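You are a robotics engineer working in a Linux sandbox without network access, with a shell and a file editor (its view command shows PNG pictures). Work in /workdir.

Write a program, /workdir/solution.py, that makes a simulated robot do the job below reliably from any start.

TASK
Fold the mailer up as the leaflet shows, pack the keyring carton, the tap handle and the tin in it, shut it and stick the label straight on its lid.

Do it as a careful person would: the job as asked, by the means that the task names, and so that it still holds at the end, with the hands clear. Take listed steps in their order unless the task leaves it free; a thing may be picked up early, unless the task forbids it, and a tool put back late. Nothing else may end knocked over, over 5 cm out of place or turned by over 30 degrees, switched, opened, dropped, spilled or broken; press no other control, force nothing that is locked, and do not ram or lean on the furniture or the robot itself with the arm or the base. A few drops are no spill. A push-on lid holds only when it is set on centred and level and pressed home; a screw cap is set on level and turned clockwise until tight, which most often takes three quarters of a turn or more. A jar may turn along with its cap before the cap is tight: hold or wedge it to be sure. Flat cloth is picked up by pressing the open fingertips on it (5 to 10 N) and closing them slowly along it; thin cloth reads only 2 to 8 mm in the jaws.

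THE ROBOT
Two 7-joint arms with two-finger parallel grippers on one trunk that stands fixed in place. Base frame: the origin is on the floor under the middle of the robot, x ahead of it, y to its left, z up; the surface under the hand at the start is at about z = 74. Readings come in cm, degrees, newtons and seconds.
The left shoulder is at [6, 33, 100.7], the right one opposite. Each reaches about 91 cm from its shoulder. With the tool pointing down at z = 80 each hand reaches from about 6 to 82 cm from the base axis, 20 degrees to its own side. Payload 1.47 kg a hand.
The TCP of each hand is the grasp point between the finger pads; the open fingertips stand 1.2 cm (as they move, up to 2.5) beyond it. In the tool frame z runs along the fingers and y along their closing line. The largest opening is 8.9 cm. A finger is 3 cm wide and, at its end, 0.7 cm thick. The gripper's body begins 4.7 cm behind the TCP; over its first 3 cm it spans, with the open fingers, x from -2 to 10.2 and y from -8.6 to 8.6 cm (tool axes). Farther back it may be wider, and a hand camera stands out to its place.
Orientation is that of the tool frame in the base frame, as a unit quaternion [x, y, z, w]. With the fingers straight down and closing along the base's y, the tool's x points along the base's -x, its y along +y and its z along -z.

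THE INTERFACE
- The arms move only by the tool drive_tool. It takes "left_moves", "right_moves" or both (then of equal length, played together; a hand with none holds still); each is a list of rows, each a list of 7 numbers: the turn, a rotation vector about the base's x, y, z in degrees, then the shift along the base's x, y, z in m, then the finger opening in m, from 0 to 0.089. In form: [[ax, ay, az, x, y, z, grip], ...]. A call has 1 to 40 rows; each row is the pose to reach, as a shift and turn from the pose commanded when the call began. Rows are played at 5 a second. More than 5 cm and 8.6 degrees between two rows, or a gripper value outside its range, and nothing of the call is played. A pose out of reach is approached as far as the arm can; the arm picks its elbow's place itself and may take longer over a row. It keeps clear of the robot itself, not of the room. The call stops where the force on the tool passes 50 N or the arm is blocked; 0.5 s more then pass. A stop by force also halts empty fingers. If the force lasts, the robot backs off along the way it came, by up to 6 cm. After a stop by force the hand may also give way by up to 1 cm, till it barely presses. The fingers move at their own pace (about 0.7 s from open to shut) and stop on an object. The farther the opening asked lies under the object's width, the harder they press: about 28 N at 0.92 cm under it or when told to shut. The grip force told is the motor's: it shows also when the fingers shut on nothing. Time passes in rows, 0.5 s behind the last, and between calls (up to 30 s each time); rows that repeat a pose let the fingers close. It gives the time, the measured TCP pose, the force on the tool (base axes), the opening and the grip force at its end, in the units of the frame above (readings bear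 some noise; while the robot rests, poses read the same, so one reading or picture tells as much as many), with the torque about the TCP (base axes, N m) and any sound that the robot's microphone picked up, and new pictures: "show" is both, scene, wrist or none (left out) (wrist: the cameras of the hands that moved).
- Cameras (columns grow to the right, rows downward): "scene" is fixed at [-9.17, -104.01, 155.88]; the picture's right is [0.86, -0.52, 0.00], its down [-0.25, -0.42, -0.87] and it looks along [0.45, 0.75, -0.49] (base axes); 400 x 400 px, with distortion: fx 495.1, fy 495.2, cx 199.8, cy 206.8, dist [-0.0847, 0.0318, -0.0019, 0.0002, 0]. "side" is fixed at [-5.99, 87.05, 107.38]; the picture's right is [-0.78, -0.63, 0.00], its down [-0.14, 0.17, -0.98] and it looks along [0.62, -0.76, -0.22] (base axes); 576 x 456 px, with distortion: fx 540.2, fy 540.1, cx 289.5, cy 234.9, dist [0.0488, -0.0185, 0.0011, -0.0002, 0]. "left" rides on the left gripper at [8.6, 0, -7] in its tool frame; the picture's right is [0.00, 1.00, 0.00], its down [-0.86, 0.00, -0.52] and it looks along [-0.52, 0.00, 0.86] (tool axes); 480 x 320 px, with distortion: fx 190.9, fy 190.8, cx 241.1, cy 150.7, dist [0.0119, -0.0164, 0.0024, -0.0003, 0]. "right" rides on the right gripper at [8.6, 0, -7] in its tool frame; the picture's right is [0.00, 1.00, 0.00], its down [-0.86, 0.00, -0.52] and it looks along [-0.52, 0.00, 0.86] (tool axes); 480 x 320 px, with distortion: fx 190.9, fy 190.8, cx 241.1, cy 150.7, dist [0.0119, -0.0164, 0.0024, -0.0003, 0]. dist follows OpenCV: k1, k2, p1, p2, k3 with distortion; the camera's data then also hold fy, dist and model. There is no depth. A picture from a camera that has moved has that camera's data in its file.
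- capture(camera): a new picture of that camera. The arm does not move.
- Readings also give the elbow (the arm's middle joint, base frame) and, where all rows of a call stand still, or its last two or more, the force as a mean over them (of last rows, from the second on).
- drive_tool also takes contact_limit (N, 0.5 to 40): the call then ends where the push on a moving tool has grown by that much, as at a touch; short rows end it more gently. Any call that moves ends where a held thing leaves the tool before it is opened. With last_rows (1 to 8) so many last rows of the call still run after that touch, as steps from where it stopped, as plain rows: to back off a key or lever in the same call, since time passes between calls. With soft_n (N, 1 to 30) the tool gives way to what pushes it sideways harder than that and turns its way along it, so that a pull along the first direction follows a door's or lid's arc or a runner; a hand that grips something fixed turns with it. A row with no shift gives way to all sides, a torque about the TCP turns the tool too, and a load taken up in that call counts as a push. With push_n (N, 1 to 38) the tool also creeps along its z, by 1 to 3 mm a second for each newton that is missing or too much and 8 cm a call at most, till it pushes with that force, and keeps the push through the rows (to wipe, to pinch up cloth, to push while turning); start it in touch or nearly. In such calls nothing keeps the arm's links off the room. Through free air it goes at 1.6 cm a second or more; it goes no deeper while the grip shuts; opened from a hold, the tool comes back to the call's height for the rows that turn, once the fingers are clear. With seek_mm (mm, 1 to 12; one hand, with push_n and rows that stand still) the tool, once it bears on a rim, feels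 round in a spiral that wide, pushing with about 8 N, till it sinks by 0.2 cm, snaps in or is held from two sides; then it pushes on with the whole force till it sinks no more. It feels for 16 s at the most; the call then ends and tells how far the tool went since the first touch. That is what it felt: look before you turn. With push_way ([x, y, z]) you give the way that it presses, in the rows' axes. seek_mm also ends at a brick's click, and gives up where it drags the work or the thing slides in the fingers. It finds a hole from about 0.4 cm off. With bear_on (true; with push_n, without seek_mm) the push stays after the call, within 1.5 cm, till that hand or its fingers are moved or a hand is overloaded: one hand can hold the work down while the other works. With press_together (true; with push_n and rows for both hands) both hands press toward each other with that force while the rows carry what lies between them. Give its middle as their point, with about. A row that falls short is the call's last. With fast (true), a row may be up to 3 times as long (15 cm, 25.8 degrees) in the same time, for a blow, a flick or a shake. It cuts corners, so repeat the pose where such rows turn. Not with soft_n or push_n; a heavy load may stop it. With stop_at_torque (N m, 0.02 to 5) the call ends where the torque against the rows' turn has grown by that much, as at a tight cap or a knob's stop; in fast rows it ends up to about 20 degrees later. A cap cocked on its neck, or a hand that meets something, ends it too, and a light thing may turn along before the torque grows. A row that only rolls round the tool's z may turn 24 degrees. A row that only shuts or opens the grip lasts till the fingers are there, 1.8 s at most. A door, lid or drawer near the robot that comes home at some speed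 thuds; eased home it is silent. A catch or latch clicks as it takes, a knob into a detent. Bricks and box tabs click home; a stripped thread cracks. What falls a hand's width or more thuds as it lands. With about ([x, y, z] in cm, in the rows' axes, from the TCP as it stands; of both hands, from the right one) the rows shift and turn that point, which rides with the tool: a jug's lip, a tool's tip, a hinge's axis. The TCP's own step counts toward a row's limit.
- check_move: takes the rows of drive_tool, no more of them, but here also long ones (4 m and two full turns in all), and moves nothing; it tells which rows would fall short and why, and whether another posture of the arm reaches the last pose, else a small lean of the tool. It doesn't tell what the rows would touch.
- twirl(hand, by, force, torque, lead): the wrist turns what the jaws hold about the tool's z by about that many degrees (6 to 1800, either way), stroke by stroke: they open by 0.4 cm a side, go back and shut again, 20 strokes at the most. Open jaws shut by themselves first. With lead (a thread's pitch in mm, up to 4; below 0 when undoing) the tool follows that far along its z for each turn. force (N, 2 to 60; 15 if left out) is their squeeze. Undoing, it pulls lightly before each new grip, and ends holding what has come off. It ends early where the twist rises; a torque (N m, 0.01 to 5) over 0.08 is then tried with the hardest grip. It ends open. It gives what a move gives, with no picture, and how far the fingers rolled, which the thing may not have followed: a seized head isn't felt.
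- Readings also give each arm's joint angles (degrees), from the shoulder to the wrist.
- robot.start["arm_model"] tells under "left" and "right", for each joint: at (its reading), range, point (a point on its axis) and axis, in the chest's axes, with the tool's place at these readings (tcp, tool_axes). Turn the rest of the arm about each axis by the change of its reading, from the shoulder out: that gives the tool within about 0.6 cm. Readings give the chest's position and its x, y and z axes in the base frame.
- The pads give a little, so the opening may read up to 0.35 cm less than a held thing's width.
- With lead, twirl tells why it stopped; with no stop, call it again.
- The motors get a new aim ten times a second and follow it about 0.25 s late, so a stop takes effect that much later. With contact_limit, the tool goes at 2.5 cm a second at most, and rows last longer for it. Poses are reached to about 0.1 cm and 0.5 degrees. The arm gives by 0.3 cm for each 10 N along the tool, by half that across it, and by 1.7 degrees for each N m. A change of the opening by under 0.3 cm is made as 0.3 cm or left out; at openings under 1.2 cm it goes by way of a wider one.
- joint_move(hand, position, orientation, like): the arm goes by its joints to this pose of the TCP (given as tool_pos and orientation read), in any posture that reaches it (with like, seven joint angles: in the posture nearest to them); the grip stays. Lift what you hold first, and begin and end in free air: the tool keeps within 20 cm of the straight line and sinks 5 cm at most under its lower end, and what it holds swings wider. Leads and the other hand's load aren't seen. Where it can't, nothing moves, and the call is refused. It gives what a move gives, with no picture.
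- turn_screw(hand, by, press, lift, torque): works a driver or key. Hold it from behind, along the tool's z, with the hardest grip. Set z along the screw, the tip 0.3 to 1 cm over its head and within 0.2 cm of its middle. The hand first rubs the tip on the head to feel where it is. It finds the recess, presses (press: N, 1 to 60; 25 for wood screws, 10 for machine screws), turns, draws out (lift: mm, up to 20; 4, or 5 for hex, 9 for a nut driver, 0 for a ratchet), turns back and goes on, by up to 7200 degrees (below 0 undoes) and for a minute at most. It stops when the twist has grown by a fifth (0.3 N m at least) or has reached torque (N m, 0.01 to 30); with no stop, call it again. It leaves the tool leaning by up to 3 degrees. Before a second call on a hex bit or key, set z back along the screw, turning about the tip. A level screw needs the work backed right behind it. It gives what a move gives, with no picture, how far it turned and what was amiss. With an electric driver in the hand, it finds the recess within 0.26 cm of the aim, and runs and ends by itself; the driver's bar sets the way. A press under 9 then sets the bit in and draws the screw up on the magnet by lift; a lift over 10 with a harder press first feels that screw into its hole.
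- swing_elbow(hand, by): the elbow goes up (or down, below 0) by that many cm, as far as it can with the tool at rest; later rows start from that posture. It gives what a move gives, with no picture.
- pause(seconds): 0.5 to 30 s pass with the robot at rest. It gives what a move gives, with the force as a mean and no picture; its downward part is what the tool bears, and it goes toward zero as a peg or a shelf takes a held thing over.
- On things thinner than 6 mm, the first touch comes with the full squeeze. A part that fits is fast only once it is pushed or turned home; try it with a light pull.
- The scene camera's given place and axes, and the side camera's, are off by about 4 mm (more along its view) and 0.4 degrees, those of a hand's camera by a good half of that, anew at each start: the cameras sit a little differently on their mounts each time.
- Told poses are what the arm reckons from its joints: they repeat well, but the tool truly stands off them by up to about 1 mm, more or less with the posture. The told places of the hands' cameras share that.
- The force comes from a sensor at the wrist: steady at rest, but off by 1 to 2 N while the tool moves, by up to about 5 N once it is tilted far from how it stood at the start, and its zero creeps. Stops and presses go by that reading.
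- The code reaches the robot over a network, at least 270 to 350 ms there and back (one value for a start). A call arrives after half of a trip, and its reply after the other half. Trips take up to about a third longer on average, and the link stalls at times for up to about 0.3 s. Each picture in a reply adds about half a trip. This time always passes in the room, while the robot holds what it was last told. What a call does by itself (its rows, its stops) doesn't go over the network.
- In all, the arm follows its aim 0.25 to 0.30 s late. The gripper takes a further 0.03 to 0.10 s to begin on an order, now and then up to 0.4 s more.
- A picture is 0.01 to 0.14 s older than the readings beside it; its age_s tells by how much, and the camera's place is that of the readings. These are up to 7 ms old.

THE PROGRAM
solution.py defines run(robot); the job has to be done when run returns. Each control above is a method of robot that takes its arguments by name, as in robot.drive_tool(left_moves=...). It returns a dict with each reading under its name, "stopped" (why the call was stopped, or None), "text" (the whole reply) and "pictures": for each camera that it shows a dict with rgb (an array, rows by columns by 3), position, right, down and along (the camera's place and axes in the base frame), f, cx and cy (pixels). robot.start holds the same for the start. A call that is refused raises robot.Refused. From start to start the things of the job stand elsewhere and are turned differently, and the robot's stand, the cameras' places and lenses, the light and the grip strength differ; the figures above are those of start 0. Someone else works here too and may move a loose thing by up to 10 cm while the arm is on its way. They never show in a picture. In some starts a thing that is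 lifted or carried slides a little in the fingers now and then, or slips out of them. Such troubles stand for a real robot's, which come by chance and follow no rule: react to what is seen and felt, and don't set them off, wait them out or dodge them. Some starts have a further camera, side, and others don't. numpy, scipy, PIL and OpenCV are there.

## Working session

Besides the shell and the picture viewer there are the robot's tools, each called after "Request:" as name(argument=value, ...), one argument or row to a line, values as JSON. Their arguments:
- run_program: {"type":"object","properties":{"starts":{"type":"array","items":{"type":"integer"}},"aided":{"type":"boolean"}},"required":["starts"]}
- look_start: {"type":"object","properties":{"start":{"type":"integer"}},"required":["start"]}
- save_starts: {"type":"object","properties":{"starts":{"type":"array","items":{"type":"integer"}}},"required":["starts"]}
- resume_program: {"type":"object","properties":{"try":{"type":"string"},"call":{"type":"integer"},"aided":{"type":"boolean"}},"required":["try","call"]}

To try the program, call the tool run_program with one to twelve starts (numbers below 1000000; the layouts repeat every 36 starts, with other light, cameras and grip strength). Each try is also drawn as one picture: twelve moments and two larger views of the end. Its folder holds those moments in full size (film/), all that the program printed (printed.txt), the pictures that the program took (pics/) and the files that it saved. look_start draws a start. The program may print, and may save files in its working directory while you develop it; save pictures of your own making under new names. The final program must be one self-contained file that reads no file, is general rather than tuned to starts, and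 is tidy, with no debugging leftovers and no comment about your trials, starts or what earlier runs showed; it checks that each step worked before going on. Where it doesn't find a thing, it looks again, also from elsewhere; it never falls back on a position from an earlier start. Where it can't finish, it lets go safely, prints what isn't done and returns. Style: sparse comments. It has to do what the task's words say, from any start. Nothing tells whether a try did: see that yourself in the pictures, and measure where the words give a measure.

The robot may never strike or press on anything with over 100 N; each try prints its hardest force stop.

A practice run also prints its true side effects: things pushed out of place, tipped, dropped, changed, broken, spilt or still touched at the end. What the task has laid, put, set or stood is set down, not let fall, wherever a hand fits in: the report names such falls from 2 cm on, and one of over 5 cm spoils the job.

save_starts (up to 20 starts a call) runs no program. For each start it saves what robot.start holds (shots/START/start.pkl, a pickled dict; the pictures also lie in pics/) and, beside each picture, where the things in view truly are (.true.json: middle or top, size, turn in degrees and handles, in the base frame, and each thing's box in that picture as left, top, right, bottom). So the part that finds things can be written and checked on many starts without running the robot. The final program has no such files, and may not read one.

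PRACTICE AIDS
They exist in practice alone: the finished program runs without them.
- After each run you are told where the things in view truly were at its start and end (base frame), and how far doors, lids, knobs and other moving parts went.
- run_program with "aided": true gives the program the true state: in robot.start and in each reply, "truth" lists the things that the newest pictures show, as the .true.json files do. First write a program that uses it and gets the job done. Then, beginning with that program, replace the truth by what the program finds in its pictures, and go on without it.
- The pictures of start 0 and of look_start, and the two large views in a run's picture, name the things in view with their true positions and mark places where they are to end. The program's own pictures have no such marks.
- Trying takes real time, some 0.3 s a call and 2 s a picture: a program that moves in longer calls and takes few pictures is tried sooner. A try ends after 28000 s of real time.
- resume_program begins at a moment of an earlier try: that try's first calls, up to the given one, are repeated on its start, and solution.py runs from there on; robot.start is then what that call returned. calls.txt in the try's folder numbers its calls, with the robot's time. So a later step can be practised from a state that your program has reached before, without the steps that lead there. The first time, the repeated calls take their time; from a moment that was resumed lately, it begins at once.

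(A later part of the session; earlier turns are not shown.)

```bash
cd /workdir; cat src/c_mailer.py src/d_eyes.py
```

```text
from a_core import *


def mirrored(half): return half + [(u, -v) for u, v in half[::-1]]


def make_panels():
    """name: (parent, point on the crease, outward direction, outline), all as the blank lies flat."""
    panels = {
        'base': (None, None, None, mirrored([(-5.15, 9.33), (5.15, 9.33)])),
        'front': ('base', (-5.15, 0), (-1, 0), mirrored([(-5.15, 9), (-11.98, 9), (-11.98, 1), (-11.25, 0.7), (-10.98, 0.01)])),
        'back': ('base', (5.15, 0), (1, 0), mirrored([(5.15, 9), (11.98, 9)])),
        'lid': ('back', (11.98, 0), (1, 0), mirrored([(11.98, 8.22), (21.92, 8.22)])),
        'flap': ('lid', (21.92, 0), (1, 0), mirrored([(21.92, 7.8), (26.2, 7.8), (27.47, 7.27), (28, 6)]))}
    for s in HAND:
        def add(name, parent, v, outline):
            panels[name, s] = parent, (0, s * v), (0, s), [(a, s * b) for a, b in outline]
        add('outer', 'base', 9.33, [(-5.15, 9.33), (5.15, 9.33), (5.15, 16.12), (-5.15, 16.12)])
        add('top', ('outer', s), 16.12, [(-4.8, 16.12), (4.8, 16.12), (4.8, 16.82), (-4.8, 16.82)])
        add('inner', ('top', s), 16.82, [(-4.8, 16.82), (4.8, 16.82), (4.5, 23.4), (-4.5, 23.4)])
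        for name, e in (('front', -1), ('back', 1)):
            add(name + ' ear', name, 9, [(e * 5.5, 9), (e * 11.65, 9), (e * 11.65, 11.2), (e * 10.3, 13.6), (e * 5.5, 13.6)])
        add('wing', 'lid', 8.22, [(12.1, 8.22), (21, 8.22), (19, 14.1), (16.3, 14.1), (15, 12.7), (13.5, 11)])
    return panels


PANELS = make_panels()
CREASES = list(PANELS)[1:]
BLANK = [panel[3] for panel in PANELS.values()]


class Box(Frame):
    """The mailer's frame and the angles of its creases, from its state: x, y and yaw, then the angles of CREASES."""

    def __init__(self, state):
        super().__init__(state[:2], state[2])
        self.angles = dict(zip(CREASES, state[3:]))


class Plan:
    """A raster of a level area: cell (i, j) lies at corner + (i, j) * cell."""

    def __init__(self, corner, size, cell):
        self.corner, self.cell = np.array(corner, float), cell
        self.shape = tuple(int(n / cell) + 1 for n in size)

    def points(self, z):
        grid = np.moveaxis(np.indices(self.shape), 0, -1) * self.cell + self.corner
        return np.dstack([grid, np.full(self.shape, z)])

    def paint(self, outlines):
        raster = np.zeros(self.shape, np.uint8)
        for k, outline in enumerate(outlines):
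            corners = (np.array(outline)[:, 1::-1] - self.corner[::-1]) / self.cell
            cv2.fillPoly(raster, [np.round(16 * corners).astype(np.int32)], k + 1, shift=4)
        return raster

    def gaps(self, outlines):
        """The distance of each cell from the outlines; below zero inside them."""
        return self.distances(self.paint(outlines) > 0)

    def distances(self, cells):
        out, within = (np.minimum(cv2.distanceTransform(part.astype(np.uint8), cv2.DIST_L2, 5), 1e3) for part in (~cells, cells))
        return self.cell * (out - within)

    def index(self, points):
        index = np.clip((points[..., :2] - self.corner) / self.cell + 0.5, 0, np.array(self.shape) - 1).astype(int)
        return index[..., 0], index[..., 1]

    def read(self, raster, points): return raster[self.index(points)]

    def marked(self, points):
        cells = np.zeros(self.shape, bool)
        cells[self.index(points)] = True
        return cells


def rim(outline, spacing):
    """Points along an outline, and the outward direction at each."""
    corners = np.array(outline, float)
    sides = np.roll(corners, -1, 0) - corners
    sense = np.sign(np.sum(corners[:, 0] * sides[:, 1] - corners[:, 1] * sides[:, 0]))
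    rows = [[*(a + d * (k + 0.5) / n), *(sense * d[::-1] * [1, -1] / norm(d))]
            for a, d, n in zip(corners, sides, np.round(norm(sides) / spacing).astype(int)) for k in range(n)]
    return np.hsplit(np.reshape(rows, (-1, 4)), 2)


def rectangle(u0, u1, v0, v1): return [(u0, v0), (u1, v0), (u1, v1), (u0, v1)]


SHEET = Plan((-13, -25), (42, 50), 0.05)
OWNER = SHEET.paint(BLANK)


class Mailer:
    """The mailer's shape in a given state."""

    def __init__(self):
        rims = [rim(outline, 0.8) for outline in BLANK]
        self.panel = np.concatenate([np.full(len(points), k) for k, (points, _) in enumerate(rims)])
        self.flat, self.outward = (np.concatenate(part) for part in zip(*rims))
        self.cut = SHEET.read(OWNER, self.flat + 0.17 * self.outward) == 0

    def places(self, state):
        """For each panel, the turn and shift that take the flat blank's middle plane to where it stands."""
        places = {'base': (rz(state[2]).as_matrix(), np.array([*state[:2], TABLE + CARD / 2]))}
        axes = np.cross([(*PANELS[name][2], 0) for name in CREASES], UP)
        for name, turn in zip(CREASES, Rot.from_rotvec(axes * np.radians(state[3:])[:, None]).as_matrix()):
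            (M, t), point = places[PANELS[name][0]], np.array([*PANELS[name][1], 0.0])
            places[name] = M @ turn, t + M @ (point - turn @ point)
        return [np.array(part) for part in zip(*places.values())]

    def edges(self, state, eye):
        """Points on the edges of the faces turned to the eye, with the directions along and off the edge."""
        M, t = (part[self.panel] for part in self.places(state))
        points, outward, face = t + np.einsum('nij,nj->ni', M[..., :2], self.flat), np.einsum('nij,nj->ni', M[..., :2], self.outward), M[..., 2]
        side = np.sign(np.sum((eye - points) * face, 1))[:, None]
        return points + side * face * CARD / 2, np.cross(face, outward), outward

    def depths(self, state, eye, points):
        """Where the sight lines through the points meet each panel, as parts of the way to the point."""
        M, t = self.places(state)
        start, way = np.einsum('ki,kij->kj', eye - t, M), np.einsum('ni,kij->nkj', points - eye, M)
        part = (np.sign(start[:, 2]) * CARD / 2 - start[:, 2]) / np.where(way[..., 2] == 0, 1e-9, way[..., 2])
        met = SHEET.read(OWNER, start + part[..., None] * way) == np.arange(1, len(M) + 1)
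        return np.where(met & (part > 0), part, np.inf)

    def telling(self, state, eye):
        """Which edge points end a green face, as seen from the eye: on the outline, and on brown cuts within it."""
        points, along, outward = self.edges(state, eye)
        sight = (points - eye) / norm(points - eye)[:, None]
        across = np.cross(along, sight)
        broad = np.sum(across * outward, 1)
        across *= (np.sign(broad) / np.maximum(norm(across), 1e-6))[:, None]
        seen = self.depths(state, eye, points - 0.2 * outward).min(1) > 1 - 0.15 / norm(points - eye)
        beyond = self.depths(state, eye, points + 0.45 * across).min(1)
        seen &= (np.abs(broad) > 0.2) & (beyond > 1 - 0.5 / norm(points - eye))
        outline = seen & np.isinf(beyond)
        return outline, seen & ~outline & self.cut & (np.sum(sight * outward, 1) < -0.45)
from c_mailer import *


def block(x, y, z): return np.array([(a, b, c) for a in x for b in y for c in z], float)


def hand_solids(opening):
    """The gripper with its camera, as the corners of convex pieces in the tool's frame."""
    half, tip = opening / 2, tip_length(opening)
    parts = [block((-2.2, 3.9), (-5.5, 5.5), (-4.5, -7.5)), block((-5.9, 3.9), (-5.5, 5.5), (-7.5, -14)),
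             block((3.9, 10.4), (-2.4, 2.4), (-6.3, -13))]
    for e in (1, -1):
        knuckle = block((-1.7, 1.7), (e * (half - 0.2), e * (half + 1.5)), (tip - 4.3,))
        parts.append(np.r_[knuckle, block((-1.7, 1.7), (e * (half - 0.2), e * (half + 0.9)), (tip + 0.15,))])
        parts.append(np.r_[knuckle, block((-2.1, 2.1), (0, e * (6.2 + 0.58 * half)), (tip - 6.3, -7))])
    return parts


def robot_solids(arms):
    solids = []
    for s in HAND:
        p, R = arms.pose(s)
        solids += [p + R.apply(part) for part in hand_solids(arms.opening(s))]
        joints = arms.chains[s].place(arms.joints(s))[2][0]
        bones = [joints[0] - 30 * UP, joints[0], joints[3], joints[5], joints[6] - R.apply([0, 0, 9]), p - R.apply([0, 0, 17])]
        for a, b, r in zip(bones, bones[1:], (7, 7, 6, 5.5, 4.5)):
            ball = np.r_[block(*[(-r, r)] * 3) * 0.65, 1.1 * r * np.eye(3), -1.1 * r * np.eye(3)]
            solids += [np.r_[a + (b - a) * t + ball, a + (b - a) * (t + 0.25) + ball] for t in (0, 0.25, 0.5, 0.75)]
    return solids


def lookup(image, pixels, outside=0.0):
    shape, pixels = pixels.shape[:-1], pixels.reshape(-1, 2).astype(np.float32)
    padded = np.r_[pixels, np.zeros((-len(pixels) % 1024, 2), np.float32)].reshape(-1, 1024, 2)
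    values = cv2.remap(image, padded, None, cv2.INTER_LINEAR, borderValue=(outside,) * 4)
    return values.reshape(-1, *image.shape[2:])[:len(pixels)].reshape(shape + image.shape[2:])


class View:
    """A picture. mount is the camera's error, shared by its pictures: a shift and a turn in its own axes."""

    def __init__(self, name, picture, mount, solids):
        self.name, self.mount, self.eye = name, mount, np.array(picture['position'], float)
        self.axes = np.array([picture[k] for k in ('right', 'down', 'along')], float)
        self.focal, self.middle = np.array([picture['f'], picture.get('fy', picture['f'])]), np.array([picture['cx'], picture['cy']]) - 0.5
        self.lens = picture.get('dist', np.zeros(5))
        self.rgb = cv2.GaussianBlur(picture['rgb'].astype(np.float32), (0, 0), 0.6)
        r, g, b = np.moveaxis(self.rgb, -1, 0)
        self.tint = g - r
        self.green = np.clip(np.minimum(g - r, 2 * (g - b)) / (g + r + 20) / 0.1 - 0.4, 0, 1)
        self.robot = np.full(r.shape, 1e3, np.float32)
        for depth, solid in sorted(((norm(solid - self.eye).min(), solid) for solid in solids), key=lambda d: -d[0]):
            if ((solid - self.eye) @ self.axes[2]).min() > 0.8:
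                cv2.fillConvexPoly(self.robot, cv2.convexHull(np.round(self.project(solid)).astype(np.int32)), float(depth))
        self.robot = cv2.erode(self.robot, np.ones((5, 5)))

    def project(self, points, change=0):
        mount = self.mount + change
        d = ((points - self.eye) @ self.axes.T - mount[:3]) @ Rot.from_rotvec(np.radians(mount[3:])).as_matrix()
        x, y = (d[..., k] / np.maximum(d[..., 2], 0.1) for k in (0, 1))
        k1, k2, p1, p2, k3 = self.lens
        r2 = np.minimum(x * x + y * y, 2.6)
        bent = 1 + r2 * (k1 + r2 * (k2 + r2 * k3))
        x, y = np.clip(x, -9, 9), np.clip(y, -9, 9)
        return np.stack([x * bent + 2 * p1 * x * y + p2 * (r2 + 2 * x * x),
                         y * bent + 2 * p2 * x * y + p1 * (r2 + 2 * y * y)], -1) * self.focal + self.middle

    def shows(self, points):
        pixels = self.project(points)
        inside = ((pixels > 2) & (pixels < np.array(self.robot.shape[::-1]) - 3)).all(-1)
        return inside & (lookup(self.robot, pixels) > norm(points - self.eye) + 2)

    def across(self, points, along, outward):
        """The pixels of edge points, and the outward direction across the edge in the picture."""
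        pixels = self.project(points)
        normal = (self.project(points + 0.1 * along) - pixels)[:, ::-1] * [1, -1]
        normal *= np.sign(np.sum(normal * (self.project(points + 0.1 * outward) - pixels), 1))[:, None]
        return pixels, normal / np.maximum(norm(normal), 1e-9)[:, None]

    def steps(self, image, inside, pixels, normal, reach):
        """Where within reach the image falls most steeply going outward, and by how much."""
        way = np.arange(-reach - 2, reach + 2.01, 0.5)
        line = pixels[:, None] + way[:, None] * normal[:, None]
        values, held = lookup(image, line), lookup(inside, line)
        fall = values[:, :-4] - values[:, 4:]
        a, b, c = fall[:, :-2], fall[:, 1:-1], fall[:, 2:]
        peak = np.maximum(b, 0) * (b >= a) * (b >= c) * (held[:, :-6] > 0.5)
        place = way[3:-3] + 0.25 * (c - a) / np.maximum(2 * b - a - c, 1e-3)
        best = np.arange(len(peak)), (peak * np.exp(-0.5 * (way[3:-3] / reach) ** 2)).argmax(1)
        return np.clip(place[best], -reach - 1, reach + 1), peak[best]


def refine(views, edges, chosen, contrast, start, spread, reaches, calibrate=False):
    """Fits a shape's state to the edges in the views; with calibrate, the cameras' mounts too.

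    Returns the state, its standard errors and the share of the edge points that were found in their place.
    """
    free, state = np.flatnonzero(spread), start.astype(float)
    mounts = {view.name: view.mount for view in views} if calibrate else {}
    prior = 1 / np.concatenate([spread[free]] + [np.repeat([0.22, 0.22] if name in HAND.values() else [0.5, 0.4], 3) for name in mounts])
    for reach in reaches:
        normal_matrix, found = np.diag(prior ** 2), []
        gradient = prior ** 2 * np.concatenate([(start - state)[free]] + [-mount for mount in mounts.values()])
        for view in views:
            points, along, outward = edges(state, view.eye)
            keep = chosen(state, view.eye) & view.shows(points)
            if keep.sum() < 5:
                continue
            points = points[keep]
            pixels, normal = view.across(points, along[keep], outward[keep])
            span = max(1.5, round(2 * reach * view.focal[0] / np.median(norm(points - view.eye))) / 2)
            miss, fall = view.steps(*contrast(view), pixels, normal, span)
            moved = [view.project(edges(state + 0.01 * np.eye(len(state))[k], view.eye)[0][keep]) for k in free]
            moved += [view.project(points, 0.01 * (name == view.name) * row) for name in mounts for row in np.eye(6)]
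            J = np.sum((np.array(moved) - pixels) * normal, 2).T / 0.01
            slack = max(0.6, span / 3)
            weight = np.clip(fall / 12 - 0.4, 0, 1) / (1 + (miss / slack) ** 2) / (4 * slack ** 2)
            normal_matrix += J.T @ (weight[:, None] * J)
            gradient += J.T @ (weight * miss)
            found += list((fall > 6) & (np.abs(miss) < 1.3))
        change = np.linalg.solve(normal_matrix, gradient)
        state[free] += change[:len(free)]
        for mount, part in zip(mounts.values(), change[len(free):].reshape(-1, 6)):
            mount += part
    errors = np.zeros(len(state))
    errors[free] = np.sqrt(np.diag(np.linalg.inv(normal_matrix)))[:len(free)]
    return state, errors, np.mean(found) if len(found) > 20 else 0


@dataclass(eq=False)
class Item:
    name: str
    outline: list
    width: float
    thick: float
    period: int  # the turn after which it looks the same
    hue: tuple
    pitch: int  # of the hand that holds it
    u: float  # its place and turn in the box
    turn: int


CARTON = Item('keyring carton', rectangle(-4.25, 4.25, -2.5, 2.5), 5.0, 1.7, 180, (0, 3), 8, 0.45, 0)
TIN = Item('tin', [2.7 * ray(a) for a in range(0, 360, 15)], 5.4, 1.8, 0, (-6, -3), 8, -0.3, 0)
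HANDLE = Item('tap handle', mirrored([(-6.45, 0.85), (-4.3, 0.85), (-4.3, 1.05), (6.45, 1.45)]), 2.6, 1.8, 360, (8, 0), 0, -0.5, 90)
ITEMS = CARTON, TIN, HANDLE
LABEL, LABEL_Z = rectangle(-2.2, 2.2, -4.45, 4.45), TABLE + 7.55
FEEDER = rectangle(0.2, 12, -6, 6)
HUES = np.array([[1, 0, 1 / 3], [-1, 1, 1 / 3], [0, -1, 1 / 3]])


def around(point, radius, cell): return Plan(point[:2] - radius, (2 * radius, 2 * radius), cell)
def placed(outline, frame): return frame.at(np.c_[outline, np.zeros(len(outline))])[:, :2]


def match(plan, layers, yaws, z):
    """The frame at which the sum over the layers (image, outlines, from gap, to gap) of the image's mean in that band is highest."""
    best = -np.inf, None
    radius = plan.cell * np.ceil(max(norm(np.concatenate(outlines)).max() + far for _, outlines, _, far in layers) / plan.cell + 1)
    patch = Plan((-radius, -radius), (2 * radius + 1e-6,) * 2, plan.cell)
    for yaw in yaws:
        score = 0
        for image, outlines, near, far in layers:
            gaps = patch.gaps([placed(outline, Frame((0, 0), yaw)) for outline in outlines])
            band = ((gaps > near) & (gaps <= far)).astype(np.float32)
            score = score + cv2.filter2D(image.astype(np.float32), -1, band / band.sum(), borderType=cv2.BORDER_REPLICATE)
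        if score.max() > best[0]:
            best = score.max(), Frame(plan.corner + plan.cell * np.array(np.unravel_index(score.argmax(), score.shape)), yaw, z)
    return best


def whiteness(view):
    white = cv2.morphologyEx(view.rgb.min(2), cv2.MORPH_CLOSE, np.ones((5, 5)))
    return white, np.ones_like(white)


class Eyes:
    def __init__(self, arms):
        self.arms, self.mailer, self.mounts = arms, Mailer(), {}
        self.fixed = [name for name in arms.robot.start['pictures'] if name not in HAND.values()]

    def take(self, name):
        picture = self.arms.robot.capture(camera=name)['pictures'][name]
        return View(name, picture, self.mounts.setdefault(name, np.zeros(6)), robot_solids(self.arms))

    def search(self, views, state, span, yaws):
        """The mailer's state with the place and yaw, among those near, at which its outline has green within and none without."""
        steps = np.arange(-span, span + 0.1, 1.2)
        shifts = np.array([(x, y, 0) for x in steps for y in steps])
        best = -np.inf, state
        for yaw in yaws:
            trial, score = np.r_[state[:2], yaw, state[3:]], np.zeros(len(shifts))
            for view in views:
                keep = np.flatnonzero(self.mailer.telling(trial, view.eye)[0])[::3]
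                points, _, outward = (part[keep] for part in self.mailer.edges(trial, view.eye))
                inner, outer = (lookup(view.green, view.project(points + gap * outward + shifts[:, None])) for gap in (-1.1, 1.1))
                score += (inner - outer).sum(1)
            if score.max() > best[0]:
                best = score.max(), trial + np.pad(shifts[score.argmax()], (0, len(state) - 3))
        return best[1]

    def fit(self, views, state, spread, reaches=(1.2, 0.8, 0.5, 0.3, 0.3), calibrate=False):
        return refine(views, self.mailer.edges, lambda *at: np.any(self.mailer.telling(*at), 0),
                      lambda view: (view.tint, view.green), state, spread, reaches, calibrate)

    def green_map(self, views, plan):
        """Where the table is green in the pictures that show it."""
        points = plan.points(TABLE)
        shown = [view.shows(points) for view in views]
        return sum(lookup(view.green, view.project(points)) * k for view, k in zip(views, shown)) > 0.6 * sum(shown)

    def find_blank(self, views):
        """The flat blank's state, or None."""
        plan = Plan((15, -60), (80, 120), 0.5)
        green = cv2.morphologyEx(self.green_map(views, plan).astype(np.uint8), cv2.MORPH_OPEN, np.ones((9, 9)))
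        count, _, stats, middles = cv2.connectedComponentsWithStats(green)
        if count < 2:
            return None
        middle = plan.corner + plan.cell * middles[1 + stats[1:, cv2.CC_STAT_AREA].argmax()][::-1]
        state = self.search(views[-2:], np.r_[middle, np.zeros(1 + len(CREASES))], 9.6, range(0, 360, 6))
        state, _, found = self.fit(views, state, np.r_[3, 3, 6, np.zeros(len(CREASES))], (2, 1.5, 1, 0.5, 0.3, 0.3), True)
        return state if found > 0.6 else None

    def table_edge(self, views):
        """The x at which the warm colour of the table begins."""
        plan, rise = Plan((15, -45), (45, 90), 0.25), 0
        points = plan.points(TABLE)
        for view in views:
            pixels = view.project(points)
            r, _, b = np.moveaxis(lookup(view.rgb, pixels), -1, 0)
            warm, clear = (r - b) / (r + b + 30), view.shows(points) & (lookup(view.green, pixels) < 0.1)
            rise = rise + (np.clip(warm[4:] - warm[:-4], -0.08, 0.08) * (clear[4:] & clear[:-4])).sum(1)
        return plan.corner[0] + plan.cell * (2 + np.convolve(rise, np.ones(3), 'same').argmax())

    def table_colour(self, view, edge):
        points = Plan((edge + 2, -45), (42, 90), 1.0).points(TABLE)
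        pixels = view.project(points[view.shows(points)])
        colours = np.log(lookup(view.rgb, pixels[lookup(view.green, pixels) < 0.1]) + 10)
        if len(colours) < 50:
            return None
        colours = colours[np.argsort(colours[:, 0] - colours[:, 2])][len(colours) // 4:]
        return np.median(colours, 0)

    def unlike_table(self, view, points, edge, cell):
        """How each point's colour differs from that of the table about it: in two hues and in brightness."""
        colour = self.table_colour(view, edge)
        if colour is None:
            return np.zeros(points.shape), np.zeros(points.shape[:2], bool)
        shown = view.shows(points)
        off = (np.log(lookup(view.rgb, view.project(points)) + 10) - colour) @ HUES
        plain = (shown & (norm(off[..., :2] * [1.5, 1]) < 0.1) & (np.abs(off[..., 2]) < 0.6)).astype(float)
        def smooth(image): return cv2.GaussianBlur(image, (0, 0), 4 / cell)
        return off - smooth(off * plain[..., None]) / (smooth(plain)[..., None] + 0.01), shown

    def find_item(self, item, view, plan, edge, state, floor=0, yaws=None):
        """(score, frame) of the place in the plan that looks most like the item."""
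        points = plan.points(TABLE + floor + 1.1)
        off, shown = self.unlike_table(view, points, edge, plan.cell)
        odd = np.clip(np.maximum(norm(off[..., :2] * [1.5, 1]) / 0.12, np.maximum(off[..., 2] / 0.2, -off[..., 2] / 0.5)) - 0.4, 0, 1)
        hue = np.clip(off[..., :2] @ item.hue, 0, 1)
        card = np.isfinite(self.mailer.depths(state, view.eye, points[::2, ::2].reshape(-1, 3)).min(1))
        card = cv2.resize(card.reshape(points[::2, ::2].shape[:2]).astype(np.uint8), plan.shape[::-1]) > 0
        odd[card & (lookup(view.green, view.project(points)) > 0.2)] = 0
        layers = [(np.where(shown, odd * (0.6 + 0.4 * hue), 0.3), [item.outline], -9, 0), (-np.where(shown, odd, 0.3), [item.outline], 0.2, 1.5)]
        return match(plan, layers, np.arange(0, item.period or 1, 9) if yaws is None else yaws, TABLE + floor)

    def fit_item(self, item, view, frame):
        """The item's frame, fitted to its silhouette, and the share of that which was found."""
        flat, outward = rim(item.outline, 0.35)

        def edges(state, eye):
            F = Frame(state[:2], state[2], frame.o[2])
            points, out = F.at(np.c_[flat, np.zeros(len(flat))]), F.R.apply(np.c_[outward, np.zeros(len(flat))])
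            high = np.sum((eye - points) * out, 1) < 0
            return points + np.where(high, item.thick, 0)[:, None] * UP, np.cross(UP, out), out
        start = np.r_[frame.o[:2], frame.yaw]
        points, _, out = edges(start, view.eye)
        ring = (points + 1.2 * out)[view.shows(points + 1.2 * out)]
        if len(ring) < 10:
            return frame, 0
        logs = np.log(view.rgb + 10)
        off = (logs - np.median(lookup(logs, view.project(ring)), 0)) @ HUES
        odd = np.minimum(np.maximum(norm(off[..., :2] * [1.5, 1]) / 0.12, off[..., 2] / 0.2), 2).astype(np.float32)
        state, _, found = refine([view], edges, lambda *_: True, lambda _: (25 * odd, odd), start, np.array([1.5, 1.5, 15 * bool(item.period)]), (1, 0.7, 0.5, 0.3, 0.3))
        return Frame(state[:2], state[2], frame.o[2]), found

    def find_leaflet(self, view, plan, known):
        """The distance from the leaflet, which shows by the green of its pictures."""
        green = self.green_map([view], plan) & (plan.gaps(known) > 2.5)
        return plan.distances(cv2.morphologyEx(green.astype(np.uint8), cv2.MORPH_OPEN, np.ones((4, 4))) > 0) - 4

    def find_label(self, view, plan, edge):
        """(score, frame) of the label, white at the front of its dark feeder."""
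        points = plan.points(LABEL_Z)
        colour = self.table_colour(view, edge)
        if colour is None:
            return -np.inf, None
        pixels, shown = view.project(points), view.shows(points) & (points[..., 0] > edge - 2)
        shown &= lookup(view.green, pixels) < 0.3
        dark = np.clip((colour[0] - np.log(lookup(view.rgb[..., 0].copy(), pixels) + 10)) / 0.4, 0, 1) * shown
        white = np.clip((np.log(lookup(whiteness(view)[0], pixels) + 10) - colour[2]) / 0.3, 0, 1) * shown
        layers = [(dark, [rectangle(2.8, 12, -6, 6)], -9, 0), (0.5 * white - 0.7 * dark * (1 - white), [LABEL], -9, 0), (-0.5 * dark, [FEEDER], 0.5, 3)]
        return match(plan, layers, range(0, 360, 8), LABEL_Z)

    def fit_label(self, view, frame, reaches=(1, 0.7, 0.4, 0.25, 0.25)):
        """The label's frame, fitted to its edges, and the share of them that was found."""
        flat, outward = rim(LABEL, 0.3)
        keep = (flat[:, 0] < -0.6) | (flat[:, 0] > 1.1)
        def edges(state, _):
            F = Frame(state[:2], state[2], frame.o[2])
            out = F.R.apply(np.c_[outward, np.zeros(len(flat))])
            return F.at(np.c_[flat, np.zeros(len(flat))]), np.cross(UP, out), out
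        state, _, found = refine([view], edges, lambda *_: keep, whiteness, np.r_[frame.o[:2], frame.yaw], np.array([1.5, 1.5, 10]), reaches)
        return Frame(state[:2], state[2], frame.o[2]), found
```

```bash
cd /workdir; cat src/e_moves.py src/f_layout.py
```

```text
from d_eyes import *
from b_arms import *


# Each stage below moves hand s of the arms A about the frame B. In a rehearsal the senses read NaN.

def bounded(value, low, high): return float(np.clip(np.nan_to_num(value), low, high))


def press(A, s, at, force, depth=0.67):
    """Presses down with that force; at(h) is the pose at the height h over the surface."""
    A.go(s, [at(6), at(0.8)], dwell=1)
    A.tare(s)
    A.go(s, [at(-depth)], dwell=1)
    felt = A.force(s)[2]
    if felt < 2:
        raise Trouble('there was nothing to press on')
    A.go(s, [A.shifted(s, -UP * bounded((force - felt) * depth / max(felt, 12 * depth), 0.2 - depth, 1))], dwell=1)


def slide(A, frames, s, grip, force):
    """Presses on a thing at the first frame and takes it along through the others."""
    first, last = frames[0], frames[-1]
    away = [F.o[:2] - SHOULDER[s] for F in frames]
    azimuth = bearing(away[0]) / 2 + bearing(away[-1]) / 2 - wrap(last.yaw - first.yaw) / 2
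    R = rz(azimuth - first.yaw) * tool(s, 0, 180, ramp(norm(away).max(), 35, 78, 5, 35))
    press(A, s, lambda h: first.tip([0, 0, h], R, grip, x=-1.5), force, force / 24)
    p, Q, _ = A.cmd[s]
    A.go(s, [(F.at(first.local(p)), F.R * first.R.inv() * Q, grip) for F in frames[1:]], step=1.5, turn=4, dwell=1)
    A.go(s, [A.shifted(s, 2 * UP)])


def hold_base(A, B, s):
    press(A, s, lambda h: B.tip([0, -s * 0.5, CARD + h], tool(s, 45, 90), 4, x=-1.5), 25)


def hold_side(A, B, s):
    press(A, s, lambda h: B.tip([0, s * 18.5, CARD + h], tool(s, 50, 90), 7, x=-1.5), 25)


def hold_front(A, B, s):
    def at(d, grip, out=0, down=0): return B.tip([-HALF_U - out, s * (4.2 + d * sin(46)), 4.7 + d * cos(46) - down], tool(s, 46, 90), grip)
    A.go(s, [at(6, 5, 1), at(0, 5, 1), at(0, 2, 0.2), at(0, 0)], dwell=3)
    if not_within(A.opening(s), 0.12, 1):
        raise Trouble('the front wall is not between the fingers')
    A.go(s, [at(0, 0, 0, 0.5)], dwell=1)


def hold_wall(A, B, s):
    def at(d, grip, out=0): return B.tip([-1.6 - out, s * 8.98, 4.5 + d], tool(s, 0, 0, 20), grip)
    A.go(s, [at(6, 4, 1), at(3.5, 4), at(0, 4), at(0, 2), at(0, 0)], dwell=3)
    if not_within(A.opening(s), 0.3, 2):
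        raise Trouble('the side wall is not between the fingers')
    A.go(s, [at(-0.4, 0)], dwell=1)


def pry(A, B, s, spot, way, along, R, grip, push, lift):
    """One finger raises the card's edge by friction, then the other, still low, takes it over.

    Returns the hand's tilt and pose(shift, lean, yaw) for the low finger, the shift counted from the edge as it lay.
    """
    spot, way, along = (np.array([*p, 0.0]) for p in (spot, way, along))
    span, forward = grip + 0.4, B.R.apply(way)
    x, y = np.copysign(1.5, R.apply([1, 0, 0]) @ way), np.copysign(span / 2, -R.apply([0, 1, 0]) @ along)
    tilt, behind = np.degrees(np.arcsin(lift / span)), -way * span * sin(4)

    def pose(shift, lean, yaw=-4):
        turn = Rot.from_rotvec(np.cross(along, way) * np.radians(yaw)) * Rot.from_rotvec(np.cross(along, UP) * np.radians(lean))
        return B.tip(spot + shift, turn * R, grip, x, y)

    def first(h, gap=0, lean=-1): return pose(behind - way * gap + UP * h, lean, 4)
    A.go(s, [first(4, 0.8), first(0.6, 0.8)], dwell=1)
    A.tare(s)
    A.go(s, [first(-0.13, 0.8)], dwell=2)
    sink = bounded((4 - A.force(s)[2]) / 25, -0.15, 0.2)
    A.go(s, [A.shifted(s, -UP * sink)], dwell=7, push_n=push + 1, push_way=forward.tolist())
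    spot = spot + B.R.inv().apply(A.pose(s)[0] - first(0)[0])
    A.go(s, [first(0.28)], dwell=1)
    spot = spot + way * bounded((push + A.force(s) @ forward) / 17, -0.2, 0.35)
    A.go(s, [first(0.28), first(0.28), first(0.38, 0, tilt)], turn=4)
    A.go(s, [pose(UP * 0.38, tilt, 0), pose(UP * 0.38, tilt)])
    return tilt, pose


def lift_front(A, B, s):
    tilt, pose = pry(A, B, s, (-HALF_U - WALL, s * 2), (1, 0), (0, -s), tool(s), 3.6, 9, 0.8)
    def arc(a, back=0): return pose(np.array([WALL * (1 - cos(a)) + ramp(a, 20, 45, 0.05, -0.2) - back, 0, WALL * sin(a) - 0.4]), tilt)
    A.go(s, [arc(a) for a in range(10, 66, 5)], dwell=2)
    A.go(s, [arc(50, 0.5), arc(35, 0.5), arc(25, 1.5)])


def lift_back(A, B, s):
    """Raises the back wall by the front edge of the lid's wing."""
    r, slant = 15.28, 18.7
    tilt, pose = pry(A, B, s, (HALF_U + r, s * 9.9), -ray(s * slant), s * ray(90 + s * slant), tool(s, 0, slant), 2.6, 5.5, 0.9)

    def arc(a, back=0):
        shift = np.array([r * (cos(a) - 1) + back, 0, r * sin(a) - 0.5 - ramp(a, 55, 80, 0, 1)])
        return pose(shift, ramp(a, 10, 45, tilt, -45), ramp(a, 10, 60, -4, -slant))
    A.go(s, [arc(a) for a in np.arange(5, 71, 2.5)], dwell=2)
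    A.go(s, [arc(a, 0.5) for a in range(60, 29, -10)] + [arc(25, 2)])


def behind_wing(B, s, a, back=0):
    lap = ramp(a, 55, 80, 1.5, 2.5) * cos(45)
    r = 15.2 - lap * (a > 90)
    p = [HALF_U + r * cos(a) + 0.14 * sin(a) + back, s * (10 - lap), r * sin(a) - lap * (a <= 90)]
    return B.tip(p, rz(s * ramp(a, 20, 70, 12, 0)) * tool(s, 45), x=1.5)


def fold_back(A, B, s):
    """A crease keeps little more than half of a bend, so the wall goes nearly flat to stand upright afterwards."""
    def low(a, r=6): return B.tip([HALF_U + r * cos(a) + 0.14 * sin(a), s * 5, 0.44 + r * sin(a) - 0.14 * cos(a)], tool(s, 30), x=1.5)
    start = int(np.clip(B.angles['back'] - 12, 15, 60))
    A.go(s, [behind_wing(B, s, start, 2)] + [behind_wing(B, s, a) for a in range(start + 3, 133, 5)] + [behind_wing(B, s, 135)])
    A.go(s, [low(133, 10), low(135, 7)] + [low(a) for a in (140, 145, 150, 155, 160, 164, 166, 168, 170, 172)], dwell=30)
    A.go(s, [low(135, 7), low(133, 10)] + [behind_wing(B, s, a) for a in range(130, 69, -10)])


def square_back(A, B, s):
    start = min(B.angles['back'] - 15, 62)
    A.go(s, [behind_wing(B, s, start, 1)] + [behind_wing(B, s, a) for a in np.linspace(start + 2, 99, 8)], dwell=6)
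    A.go(s, [behind_wing(B, s, a) for a in (95, 85, 75)] + [behind_wing(B, s, 68, 1)])


def fold_front(A, B, s):
    def at(a, back=0):
        r = WALL - 1.2 * (a > 90)
        p = [-HALF_U - r * cos(a) - 0.14 * sin(a) - back, s * 3, 0.14 + r * sin(a) - 0.14 * cos(a) - 1.2 * (a <= 90)]
        return B.tip(p, tool(s, 0, 0, ramp(a, 90, 130, 0, 10)), x=-1.5)
    A.go(s, [at(15, 1.5)] + [at(a) for a in range(15, 136, 5)], dwell=8)
    A.go(s, [at(a) for a in range(125, 59, -10)] + [at(60, 1.5)])


def fold_back_ear(A, B, s):
    def at(u, v, h, swing, lean): return B.tip([HALF_U + u, s * (EAR_V + v), h], rz(s * swing) * tool(s, lean, 90))
    A.go(s, [at(3.2, 7, 4.6, -8, 54), at(3.2, 3.5, 2.1, -8, 54)])
    A.go(s, [at(0, 3.5, 2.1, -8, 54), at(-1.8, 3.2, 2.1, 8, 55), at(-3, 2.6, 2.1, 35, 56), at(-3.7, 1.2, 2.4, 48, 51),
             at(-3.7, -1, 2.6, 54, 49), at(-2.9, -2.8, 2.6, 59, 49), at(-1.3, -3.4, 2.3, 62, 51)], step=1.2, dwell=5)
    A.go(s, [at(-4, -3.4, 3.5, 58, 49), at(-6, -2.5, 6, 50, 47), at(-8, -1, 11, 30, 42)], step=2)


def fold_front_ear(A, B, s):
    def at(u, v, h=2.4): return B.tip([-HALF_U - u, s * (EAR_V + v), h], tool(s, 25, 0, 5))
    A.go(s, [at(5.5, 3.6, 9), at(5.5, 3.6)])
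    A.go(s, [at(*p) for p in ((1, 3.6), (-1, 3.3), (-2.6, 2.4), (-3.2, 0.6), (-3.5, -1.2), (-3.6, -2.6), (-3.2, -3.4), (-2.4, -3.5))], step=1.1, dwell=3)
    A.go(s, [at(-3.8, -3.2, 3), at(-4.2, -2.8, 6), at(-4.2, -1.5, 9)], step=2)


def side_point(outer, roll, r=INNER):
    """(out, up) from the side's crease to the underside of its inner wall, r along it."""
    return OUTER * ray(outer) + TOP * ray(outer + min(0.7 * roll, 90)) + r * ray(outer + roll) + 0.14 * ray(outer + roll - 90) + [0, 0.14]


def raise_side(A, B, s):
    full = OUTER + TOP + INNER
    tilt, pose = pry(A, B, s, (1.5, s * (HALF_V + full)), (0, -s), (-1, 0), tool(s, 0, 90), 3.6, 7, 0.8)

    def arc(outer, roll, lean=tilt, yaw=-4):
        out, up = side_point(outer, roll)
        return pose(np.array([0, s * (out - full), up - 0.3]), lean, yaw)

    def at(outer, roll, turn, grip=0, u=-1, pitch=8):
        out, up = side_point(outer, roll) - [0, 2.5] if outer + roll < 90 else side_point(outer, roll, 4.1)
        return B.tip([u, s * (HALF_V + out + 1.5 * sin(turn) + 0.4 * cos(turn)), up], tool(s, 0, turn, pitch), grip)
    A.go(s, [arc(*bend) for bend in ((2, 5), (3, 9), (4, 14), (6, 22), (10, 30), (16, 36))], step=0.8)
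    A.go(s, [arc(18, 36, -28), arc(18, 36, -28, 0), arc(18, 36, -28, 4)])
    A.go(s, [at(30, 38, 90, 3.6, -0.5, 22), at(42, 40, 90, 2.5, -1.2, 18), at(52, 42, 80, 0, -1.4, 16)], step=1.2)
    A.go(s, [at(62, 42, 60, 0, -1.4, 16), at(72, 42, 40, 0, -1.4, 16), at(82, 42, 20, 0, -1.2, 13), at(90, 42, 0)], step=1.2)
    A.go(s, [at(90, roll, 0) for roll in (50, 60, 70, 80, 92)], step=1, dwell=2)


def close_side(A, B, s):
    """Straddles the rolled side, pinches its inner wall down and presses the tab into its slot."""
    def jaw(v, h, grip, finger=-1): return B.tip([-0.6, s * (HALF_V + v), h], tool(s, 0, 0, 7), grip, y=s * finger * grip / 2)
    A.go(s, [jaw(*side_point(90, 82, 4.1), grip) for grip in (0, 1.5, 3, 4.5, 6, 7.2)], step=1.5, dwell=3)
    A.go(s, [jaw(-4.5, 5.5, 7.2), jaw(-4.5, 5.5, 7.2), jaw(-4.5, 5.2, 6), jaw(-4.5, 4.8, 5), jaw(-4.3, 4, 4.5), jaw(-3.9, 2.8, 4.1)], step=0.8, dwell=1)
    A.go(s, [jaw(0.14, 2.8, grip, 1) for grip in (3.5, 3, 2.5, 2, 1.5, 0.6)], dwell=3)
    A.go(s, [A.shifted(s, 0, 2.5), A.shifted(s, 0, 2.5), A.shifted(s, UP * 6.5, 2.5)])


def seat_side(A, B, s):
    A.go(s, [B.tip([-0.6, s * 8.6, h], tool(s, 0, 35)) for h in (9, 9, 7.5, 7, 6.5, 6)], dwell=2)
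    A.go(s, [A.shifted(s, 3 * UP)])


def over_item(F, item, h, grip):
    return F.tip([0, 0, h + 0.6], tool(1, 0, 0, item.pitch), item.width)[:2] + (item.width + grip,)


def pick_up(A, F, s, item):
    A.go(s, [over_item(F, item, 6, 2), over_item(F, item, 2, 2)])
    if not A.go(s, [over_item(F, item, 0, 2)], step=0.7, contact_limit=6):
        raise Trouble(f'a finger came down on something by the {item.name}')
    A.go(s, [over_item(F, item, 0, 0.3), over_item(F, item, 0, -1)], dwell=3)
    if not_within(A.opening(s) - item.width, -0.6, 0.5):
        raise Trouble(f'the {item.name} is not between the fingers')
    A.loaded = True
    A.go(s, [over_item(F, item, 2.5, -1)], step=1.3)


def bring(A, B, s, item, F):
    """Carries the item low over the table to the box's side, and turns it as it is to lie."""
    u, v, _ = B.local(F.o)
    stops = [Frame(B.at([min(u, 16), max(v, 28), 0]), F.yaw), Frame(B.at([0, 28, 0]), F.yaw), Frame(B.at([0, 28, 0]), B.yaw + item.turn)]
    A.go(s, [over_item(G, item, 2.5, -1) for G in stops], step=2.5, turn=7)


def stow(A, B, s, item, floor, slid=(0, 0)):
    """Lifts the item over the wall and sets it down on what lies in the box."""
    R = tool(s, 0, item.turn, item.pitch or 14)

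    def at(u, v, h, grip=-1): return B.tip([item.u + u - slid[0], v - slid[1], h + 0.6], R, item.width)[:2] + (item.width + grip,)
    A.go(s, [at(-3, 18, 2.8), at(-3, 18, 7.9), at(-0.7, 0, 7.9)], step=2.5)
    for u in (0, 0.6, -0.6):
        A.go(s, [at(u - 0.3, 0, 7.5)])
        A.go(s, [at(u, 0, 5.5), at(u, 0, floor - 0.8)], step=0.6, contact_limit=4)
        if not A.pose(s)[0][2] > at(u, 0, floor + 0.9)[0][2]:
            break
        A.go(s, [at(u - 0.3, 0, 7.9)])
    else:
        A.go(s, [at(-3, 18, 7.9), at(-3, 18, 2.8), at(0, 28, 2.8)], step=2.5)
        raise Trouble(f'the {item.name} does not go down into the box')
    A.loaded = False
    A.go(s, [A.shifted(s, 0, item.width + 0.5)], dwell=2)
    A.go(s, [at(u - 0.8, 0, floor + 6, 0.5), at(u - 2, 0, floor + 11, 0.5)])


def put_back(A, F, s, item):
    A.go(s, [over_item(F, item, 2.5, -1)], step=2.5)
    A.go(s, [over_item(F, item, -0.5, -1)], step=0.6, contact_limit=4)
    A.loaded = False
    A.go(s, [A.shifted(s, 0, item.width + 2)], dwell=2)


def fold_wing(A, B, s):
    def at(u, v, swing, h=11.8): return B.tip([HALF_U + u, s * (8.22 + v), h], rz(s * swing) * tool(s, 48, 90))
    A.go(s, [at(3, 8, -8, 14), at(3, 4.8, -8)])
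    A.go(s, [at(0, 4.8, -8), at(-2.5, 4.4, 8), at(-4.2, 3.2, 30), at(-5, 1.2, 45), at(-4.7, -1.5, 55), at(-3.5, -3.4, 62), at(-1.6, -4.3, 66)], step=1.2, dwell=8)
    A.go(s, [at(-4.5, -4, 62), at(-7, -2.5, 55, 13), at(-9, 1, 45, 16)], step=2)


def fold_flap(A, B, s):
    """Takes the upright flap loosely between the fingers, from the side, and rolls it forward."""
    def at(a, grip, out=0):
        r = 3.6 + out * cos(75)
        p = [HALF_U - 0.4 - r * sin(a), s * (4.5 + out * sin(75)), CARD / 2 + WALL + LID + r * cos(a)]
        return B.tip(p, ry(-a) * tool(s, 75, 270), grip)
    A.go(s, [at(0, 5, 5), at(0, 5), at(0, 1.5), at(0, 0.7)], dwell=2)
    A.go(s, [at(a, 0.7) for a in range(8, 97, 8)], dwell=5)
    A.go(s, [at(85, 0.7), at(70, 0.7), at(55, 0.7), at(55, 3), at(55, 3), at(55, 3, 4)])


def lid_point(lid, r, gap=0):
    """(u, h) of a point r along the lid, on its outer side."""
    return np.array([HALF_U, CARD / 2 + WALL]) + r * ray(90 + lid) + gap * ray(lid)


def back_up(A, B, s):
    """Stands behind the box, which would slide away under the push on its flap."""
    def at(u): return B.tip([HALF_U + u, s * 3, 4.2], rz(-s * 14) * tool(s, 50, 0, -18))
    A.go(s, [backed(at(3.5), 8), at(3.5), at(1.4)], dwell=1)


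def tuck_flap(A, B, s):
    """Bends the flap under the lid and leads its edge in behind the front wall."""
    def at(lid, flap, up=0):
        u, h = lid_point(lid, LID) + FLAP * ray(90 + lid + flap) + 0.14 * ray(lid + flap) - 1.7 * ray(90 + max(lid + flap, 94))
        return B.tip([u, -s * 2.6, h + up], tool(s, 12, 0, 4), x=-1.5)
    A.go(s, [at(7, 44, 4), at(7, 44, 1), at(8, 50)])
    A.go(s, [at(*bend) for bend in ((10, 62), (13, 76), (17, 92), (24, 108), (32, 120))], step=1, dwell=2)
    A.go(s, [at(*bend) for bend in ((38, 126), (45, 130), (50, 131), (56, 131), (62, 128), (66, 124))], step=0.8, dwell=4)


def on_lid(B, s, lid, gap=0.5):
    u, h = lid_point(lid, 6.5, gap)
    return B.tip([u, s * 5.5, h], rz(-s * 14) * tool(s, 55, 0, -18), x=1.5)


def catch_lid(A, B, s):
    A.go(s, [A.shifted(s, B.R.apply([1, s * 0.5, 0])), A.shifted(s, B.R.apply([0.5, s * 2, 5])), on_lid(B, s, 56, 2)])
    A.go(s, [on_lid(B, s, lid) for lid in (56, 60, 64)], step=0.8)


def leave_flap(A, B, s):
    A.go(s, [A.shifted(s, B.R.apply(d)) for d in ([-1, 0, 0.5], [-2, s, 2], [-5, s * 8, 7])], step=1.5)


def press_lid(A, B, s):
    A.go(s, [on_lid(B, s, lid) for lid in (70, 76, 82, 88, 92, 95)], step=0.8, dwell=5)
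    A.go(s, [A.shifted(s, 4 * UP)])


def label_grip(F, swing, slope, v=0, h=0, grip=0, u=0):
    """The right hand lies on its side and holds the label's near right corner."""
    return F.tip([u - 0.1 - 3 * cos(swing), v - 2.6, h], rx(-slope) * rz(-swing) * tool(-1, 90, 180), grip, x=-1.5)


def peel_label(A, F, s, swing):
    def at(*place): return label_grip(F, swing, *place)
    A.go(s, [at(30, -8, 8, 2.4, -8 * sin(swing)), at(14, -6, 1.5, 2.4, -6 * sin(swing)), at(14, 0, 0.1, 2.4)], dwell=1)
    A.go(s, [at(14, 0, 0.1, 1), at(14, 0, 0.1)], dwell=3)
    A.go(s, [at(*p) for p in ((25, 0.1, 0.5), (35, 0.3, 1), (45, 0.7, 1.8), (45, 1.4, 3), (45, 2.2, 4.4), (45, 2.5, 7))], step=0.4, turn=3)
    A.go(s, [at(45, 0, 12, 0, -3)])


def lay_label(A, F, s, swing):
    def at(*place): return label_grip(F, swing, *place)
    A.go(s, [at(45, 1.5, 12), at(45, 1.5, 8)], step=3, turn=6, dwell=2)
    A.go(s, [at(*p) for p in ((45, 1.8, 5.5), (45, 1.4, 4.5), (43, 0.8, 3.2), (40, 0.4, 2.2), (36, 0.2, 1.5), (33, 0.15, 1.1))], step=0.5, dwell=1)


def pin_label(A, F, s):
    A.go(s, [F.tip([0, v, h], tool(s, 40, 270), x=1.5) for v, h in ((6, 5), (2.5, 1.5))])
    A.go(s, [F.tip([0, 2.5, h], tool(s, 40, 270), x=1.5) for h in (0.5, -0.5)], step=1, dwell=2)


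def leave_label(A, F, s, swing):
    def at(*place): return label_grip(F, swing, *place)
    A.go(s, [at(33, 0.42, 1.52, 1.4)], dwell=3)
    A.go(s, [at(33, 0.45 - d, 1.5 + 0.1 * d, 1.4, -0.3 * d) for d in (0.7, 1.5, 3, 6)], step=0.7)


def smooth_label(A, F, s):
    """Presses the label down, from the end that is stuck on to the other."""
    for v in (3.4, 1.7, 0, -1.7, -3.4):
        A.go(s, [F.tip([0, v, h], tool(s), 0) for h in (2.5, 0.5, -0.5, -0.5, -0.5, 2.5)])
from e_moves import *


ROOM, ABOUT = Plan((10, -70), (100, 140), 0.5), Plan((-35, -55), (90, 110), 0.5)
PIVOT = 3.5


def carried(points, poses):
    """The points of a thing at each of the poses (x, y, yaw)."""
    c, s = cos(poses[..., 2:]), sin(poses[..., 2:])
    u, v = np.array(points, float).T
    return np.stack([poses[..., :1] + c * u - s * v, poses[..., 1:2] + s * u + c * v], -1)


def seen_from(poses, points):
    """The points in the frames of the poses."""
    c, s = cos(poses[..., 2:]), sin(poses[..., 2:])
    x, y = points[:, 0] - poses[..., :1], points[:, 1] - poses[..., 1:2]
    return np.stack([c * x + s * y, c * y - s * x], -1)


def lack(value, least): return np.maximum(least - value, 0)
def grid(*axes): return np.stack(np.meshgrid(*axes, indexing='ij'), -1).reshape(-1, len(axes)).astype(float)


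class Layout:
    """Plans where the blank is folded, how it gets there and where the items wait meanwhile."""

    def __init__(self, arms, edge, label, leaflet):
        self.edge, self.leaflet = edge, leaflet
        self.fixed = np.minimum(ROOM.gaps([placed(FEEDER, label)]), leaflet)
        self.feeder = np.concatenate([placed(rim(outline, 1.5)[0], label) for outline in (FEEDER, LABEL)])
        points = np.concatenate([rim(outline, 2)[0] for outline in BLANK])
        self.blank = points[ABOUT.read(ABOUT.gaps(BLANK), points) > -1.2]
        self.tall, self.low = {}, {}
        for lead in HAND:
            points = self.hand_points(arms, lead)
            self.tall[lead] = ABOUT.distances(ABOUT.marked(points[points[:, 2] < LABEL_Z + 0.5]))
            self.low[lead] = np.minimum(ABOUT.distances(ABOUT.marked(points[points[:, 2] < TABLE + 2.6])),
                                        ABOUT.gaps(BLANK + [rectangle(-5, 15, -22, 22)]))

    def hand_points(self, arms, lead):
        """Where the hands pass while folding, if the hand lead raises the back wall."""
        stages = [(lift_front, lead), (lift_back, lead), (fold_back, lead)]
        stages += [(stage, s) for s in HAND for stage in (hold_side, fold_back_ear, fold_front_ear, raise_side)]
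        points = []
        for stage, s in stages:
            for p, R, grip in rehearse(arms, Box(np.zeros(3 + len(CREASES))), s, [stage]):
                for part in hand_solids(grip):
                    points.append(p + R.apply(np.linspace(part[:, None], part[None], 4).reshape(-1, 3)))
        return np.concatenate(points)

    def work_place(self, now, items):
        """The pose (x, y, yaw) for the folding, and the hand that is to raise the back wall."""
        poses = np.r_[[now], grid(range(40, 55), np.arange(-9, 25, 1.5), range(-25, 26, 5))]
        x, y, yaw = poses[:, 0], poses[:, 1], wrap(poses[:, 2])
        rests = carried(mirrored([(-5.15, 9.33), (-4.3, 19.5), (-2.7, 25.5)]), poses)[..., 0].min(1)
        faults = lack(rests, self.edge + 1.5) + lack(ROOM.read(self.fixed, carried(self.blank, poses)).min(1), 1.5)
        faults += lack(x, 40) + lack(54, x) + 0.3 * lack(25, np.abs(yaw))
        usual = 0.1 * np.abs(x - 45) + 0.01 * (y - 2) ** 2 + 0.004 * yaw ** 2 + 1.5 * (np.arange(len(poses)) > 0)
        costs = []
        for lead in HAND:
            front = carried([(-13.5, 2 * lead), (-13.5, 6 * lead)], poses)[..., 0] - self.edge
            own = 0.5 * np.minimum(lack(front.min(1), 2.5), lack(-2.5, front.max(1)))
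            own += lack(66.5, norm(carried([(21.2, 9.9 * lead)], poses)[:, 0] - SHOULDER[lead]))
            own += lack(ABOUT.read(self.tall[lead], seen_from(poses, self.feeder)).min(1), 1.5)
            crowded = sum(ABOUT.read(self.low[lead], seen_from(poses, self.outline(item, F))).min(1) < 1.5 for item, F in items.items())
            costs.append(4 * (faults + own) + usual + 0.7 * crowded)
        side, best = np.unravel_index(np.argmin(costs), np.shape(costs))
        return poses[best], list(HAND)[side]

    def outline(self, item, F): return placed(rim(item.outline, 0.7)[0], F)

    def route(self, now, goal, items):
        """The blank's poses on its way: to a free spot, round there, and on to the goal; as poses of the pivot."""
        start, end = (np.r_[carried([(PIVOT, 0)], pose)[0], pose[2]] for pose in (now, goal))
        short, routes = wrap(end[2] - start[2]), []
        for turn in (short, short - np.copysign(360, short))[:1 + (abs(short) > 60)]:
            end = np.r_[end[:2], start[2] + turn]
            routes.append(np.linspace(start, end, 37))
            for spot in grid(range(42, 72, 3), range(-15, 28, 3)):
                for early, late in ((0, 1), (1, 1), (0, 0)):
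                    a, b = np.r_[spot, start[2] + early * turn], np.r_[spot, start[2] + late * turn]
                    legs = (start, a, b, end) if early != late else (start, (start + a) / 2, a, end)
                    routes.append(np.r_[[start], np.concatenate([np.linspace(p, q, 13)[1:] for p, q in zip(legs, legs[1:])])])
        routes = np.array(routes)
        points, steps = carried(self.blank - [PIVOT, 0], routes), norm(np.diff(routes, axis=1) * [1, 1, 0.25])
        faults = lack(ROOM.read(self.fixed, points).min(2), 2) ** 2 + lack(routes[..., 0], self.edge + 6)
        faults += lack(70, np.minimum(*(norm(routes[..., :2] - shoulder) for shoulder in SHOULDER.values())))
        crowded = sum(ROOM.read(ROOM.gaps([placed(item.outline, F)]), points).min((1, 2)) < 1 for item, F in items.items())
        return routes[np.argmin((faults[:, 1:] * steps).sum(1) * 3 + steps.sum(1) + 8 * crowded)]

    def next_drag(self, now, goal, lead, route, items):
        """(item, spot) of the next item to be drawn out of the way or nearer to the left arm, or None."""
        def blank(poses): return ROOM.gaps([placed(outline, Frame(pose[:2], pose[2])) for pose in poses for outline in BLANK])
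        swept = blank([np.r_[carried([(-PIVOT, 0)], pose)[0], pose[2]] for pose in route])
        taken = np.minimum(swept, ABOUT.read(self.low[lead], seen_from(goal[None], ROOM.points(0)[..., :2].reshape(-1, 2))).reshape(ROOM.shape))
        spots, moves, lying = grid(np.arange(28, 70, 1.5), np.arange(12, 56, 1.5)), [], blank([now])
        for item, F in items.items():
            others = ROOM.gaps([placed(other.outline, G) for other, G in items.items() if other is not item])
            shape = self.outline(item, F) - F.o[:2]

            def faults(at, spare):
                points = at[..., None, :] + shape
                return (lack(ROOM.read(taken, points).min(-1), 1 + spare) + lack(ROOM.read(others, points).min(-1), 2.3 + spare)
                        + lack(ROOM.read(self.leaflet, at), 8 + spare) + lack(64 - 2 * spare, norm(at - SHOULDER[1])))
            need = faults(F.o[:2], 0)
            gaps = ROOM.read(np.minimum(others, lying), np.linspace(F.o[:2], spots, 16)[..., None, :] + shape).min(2)
            left = faults(spots, 1.2) + lack(spots[:, 0] + shape[:, 0].min(), self.edge + 2) * 3 + 3 * lack(gaps.min(0), min(gaps[0, 0] - 0.4, 1))
            best = np.argmin(left + 0.03 * norm(spots - F.o[:2]))
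            moves.append((need, left[best], F.o[1], item, spots[best]))
        wanted = [move for move in moves if move[0] > 0.3]
        clean = [move for move in wanted if move[1] < 0.3] or [move for move in wanted if move[1] < move[0] - 0.5]
        return max(clean, key=lambda move: move[2])[3:] if clean else None
```

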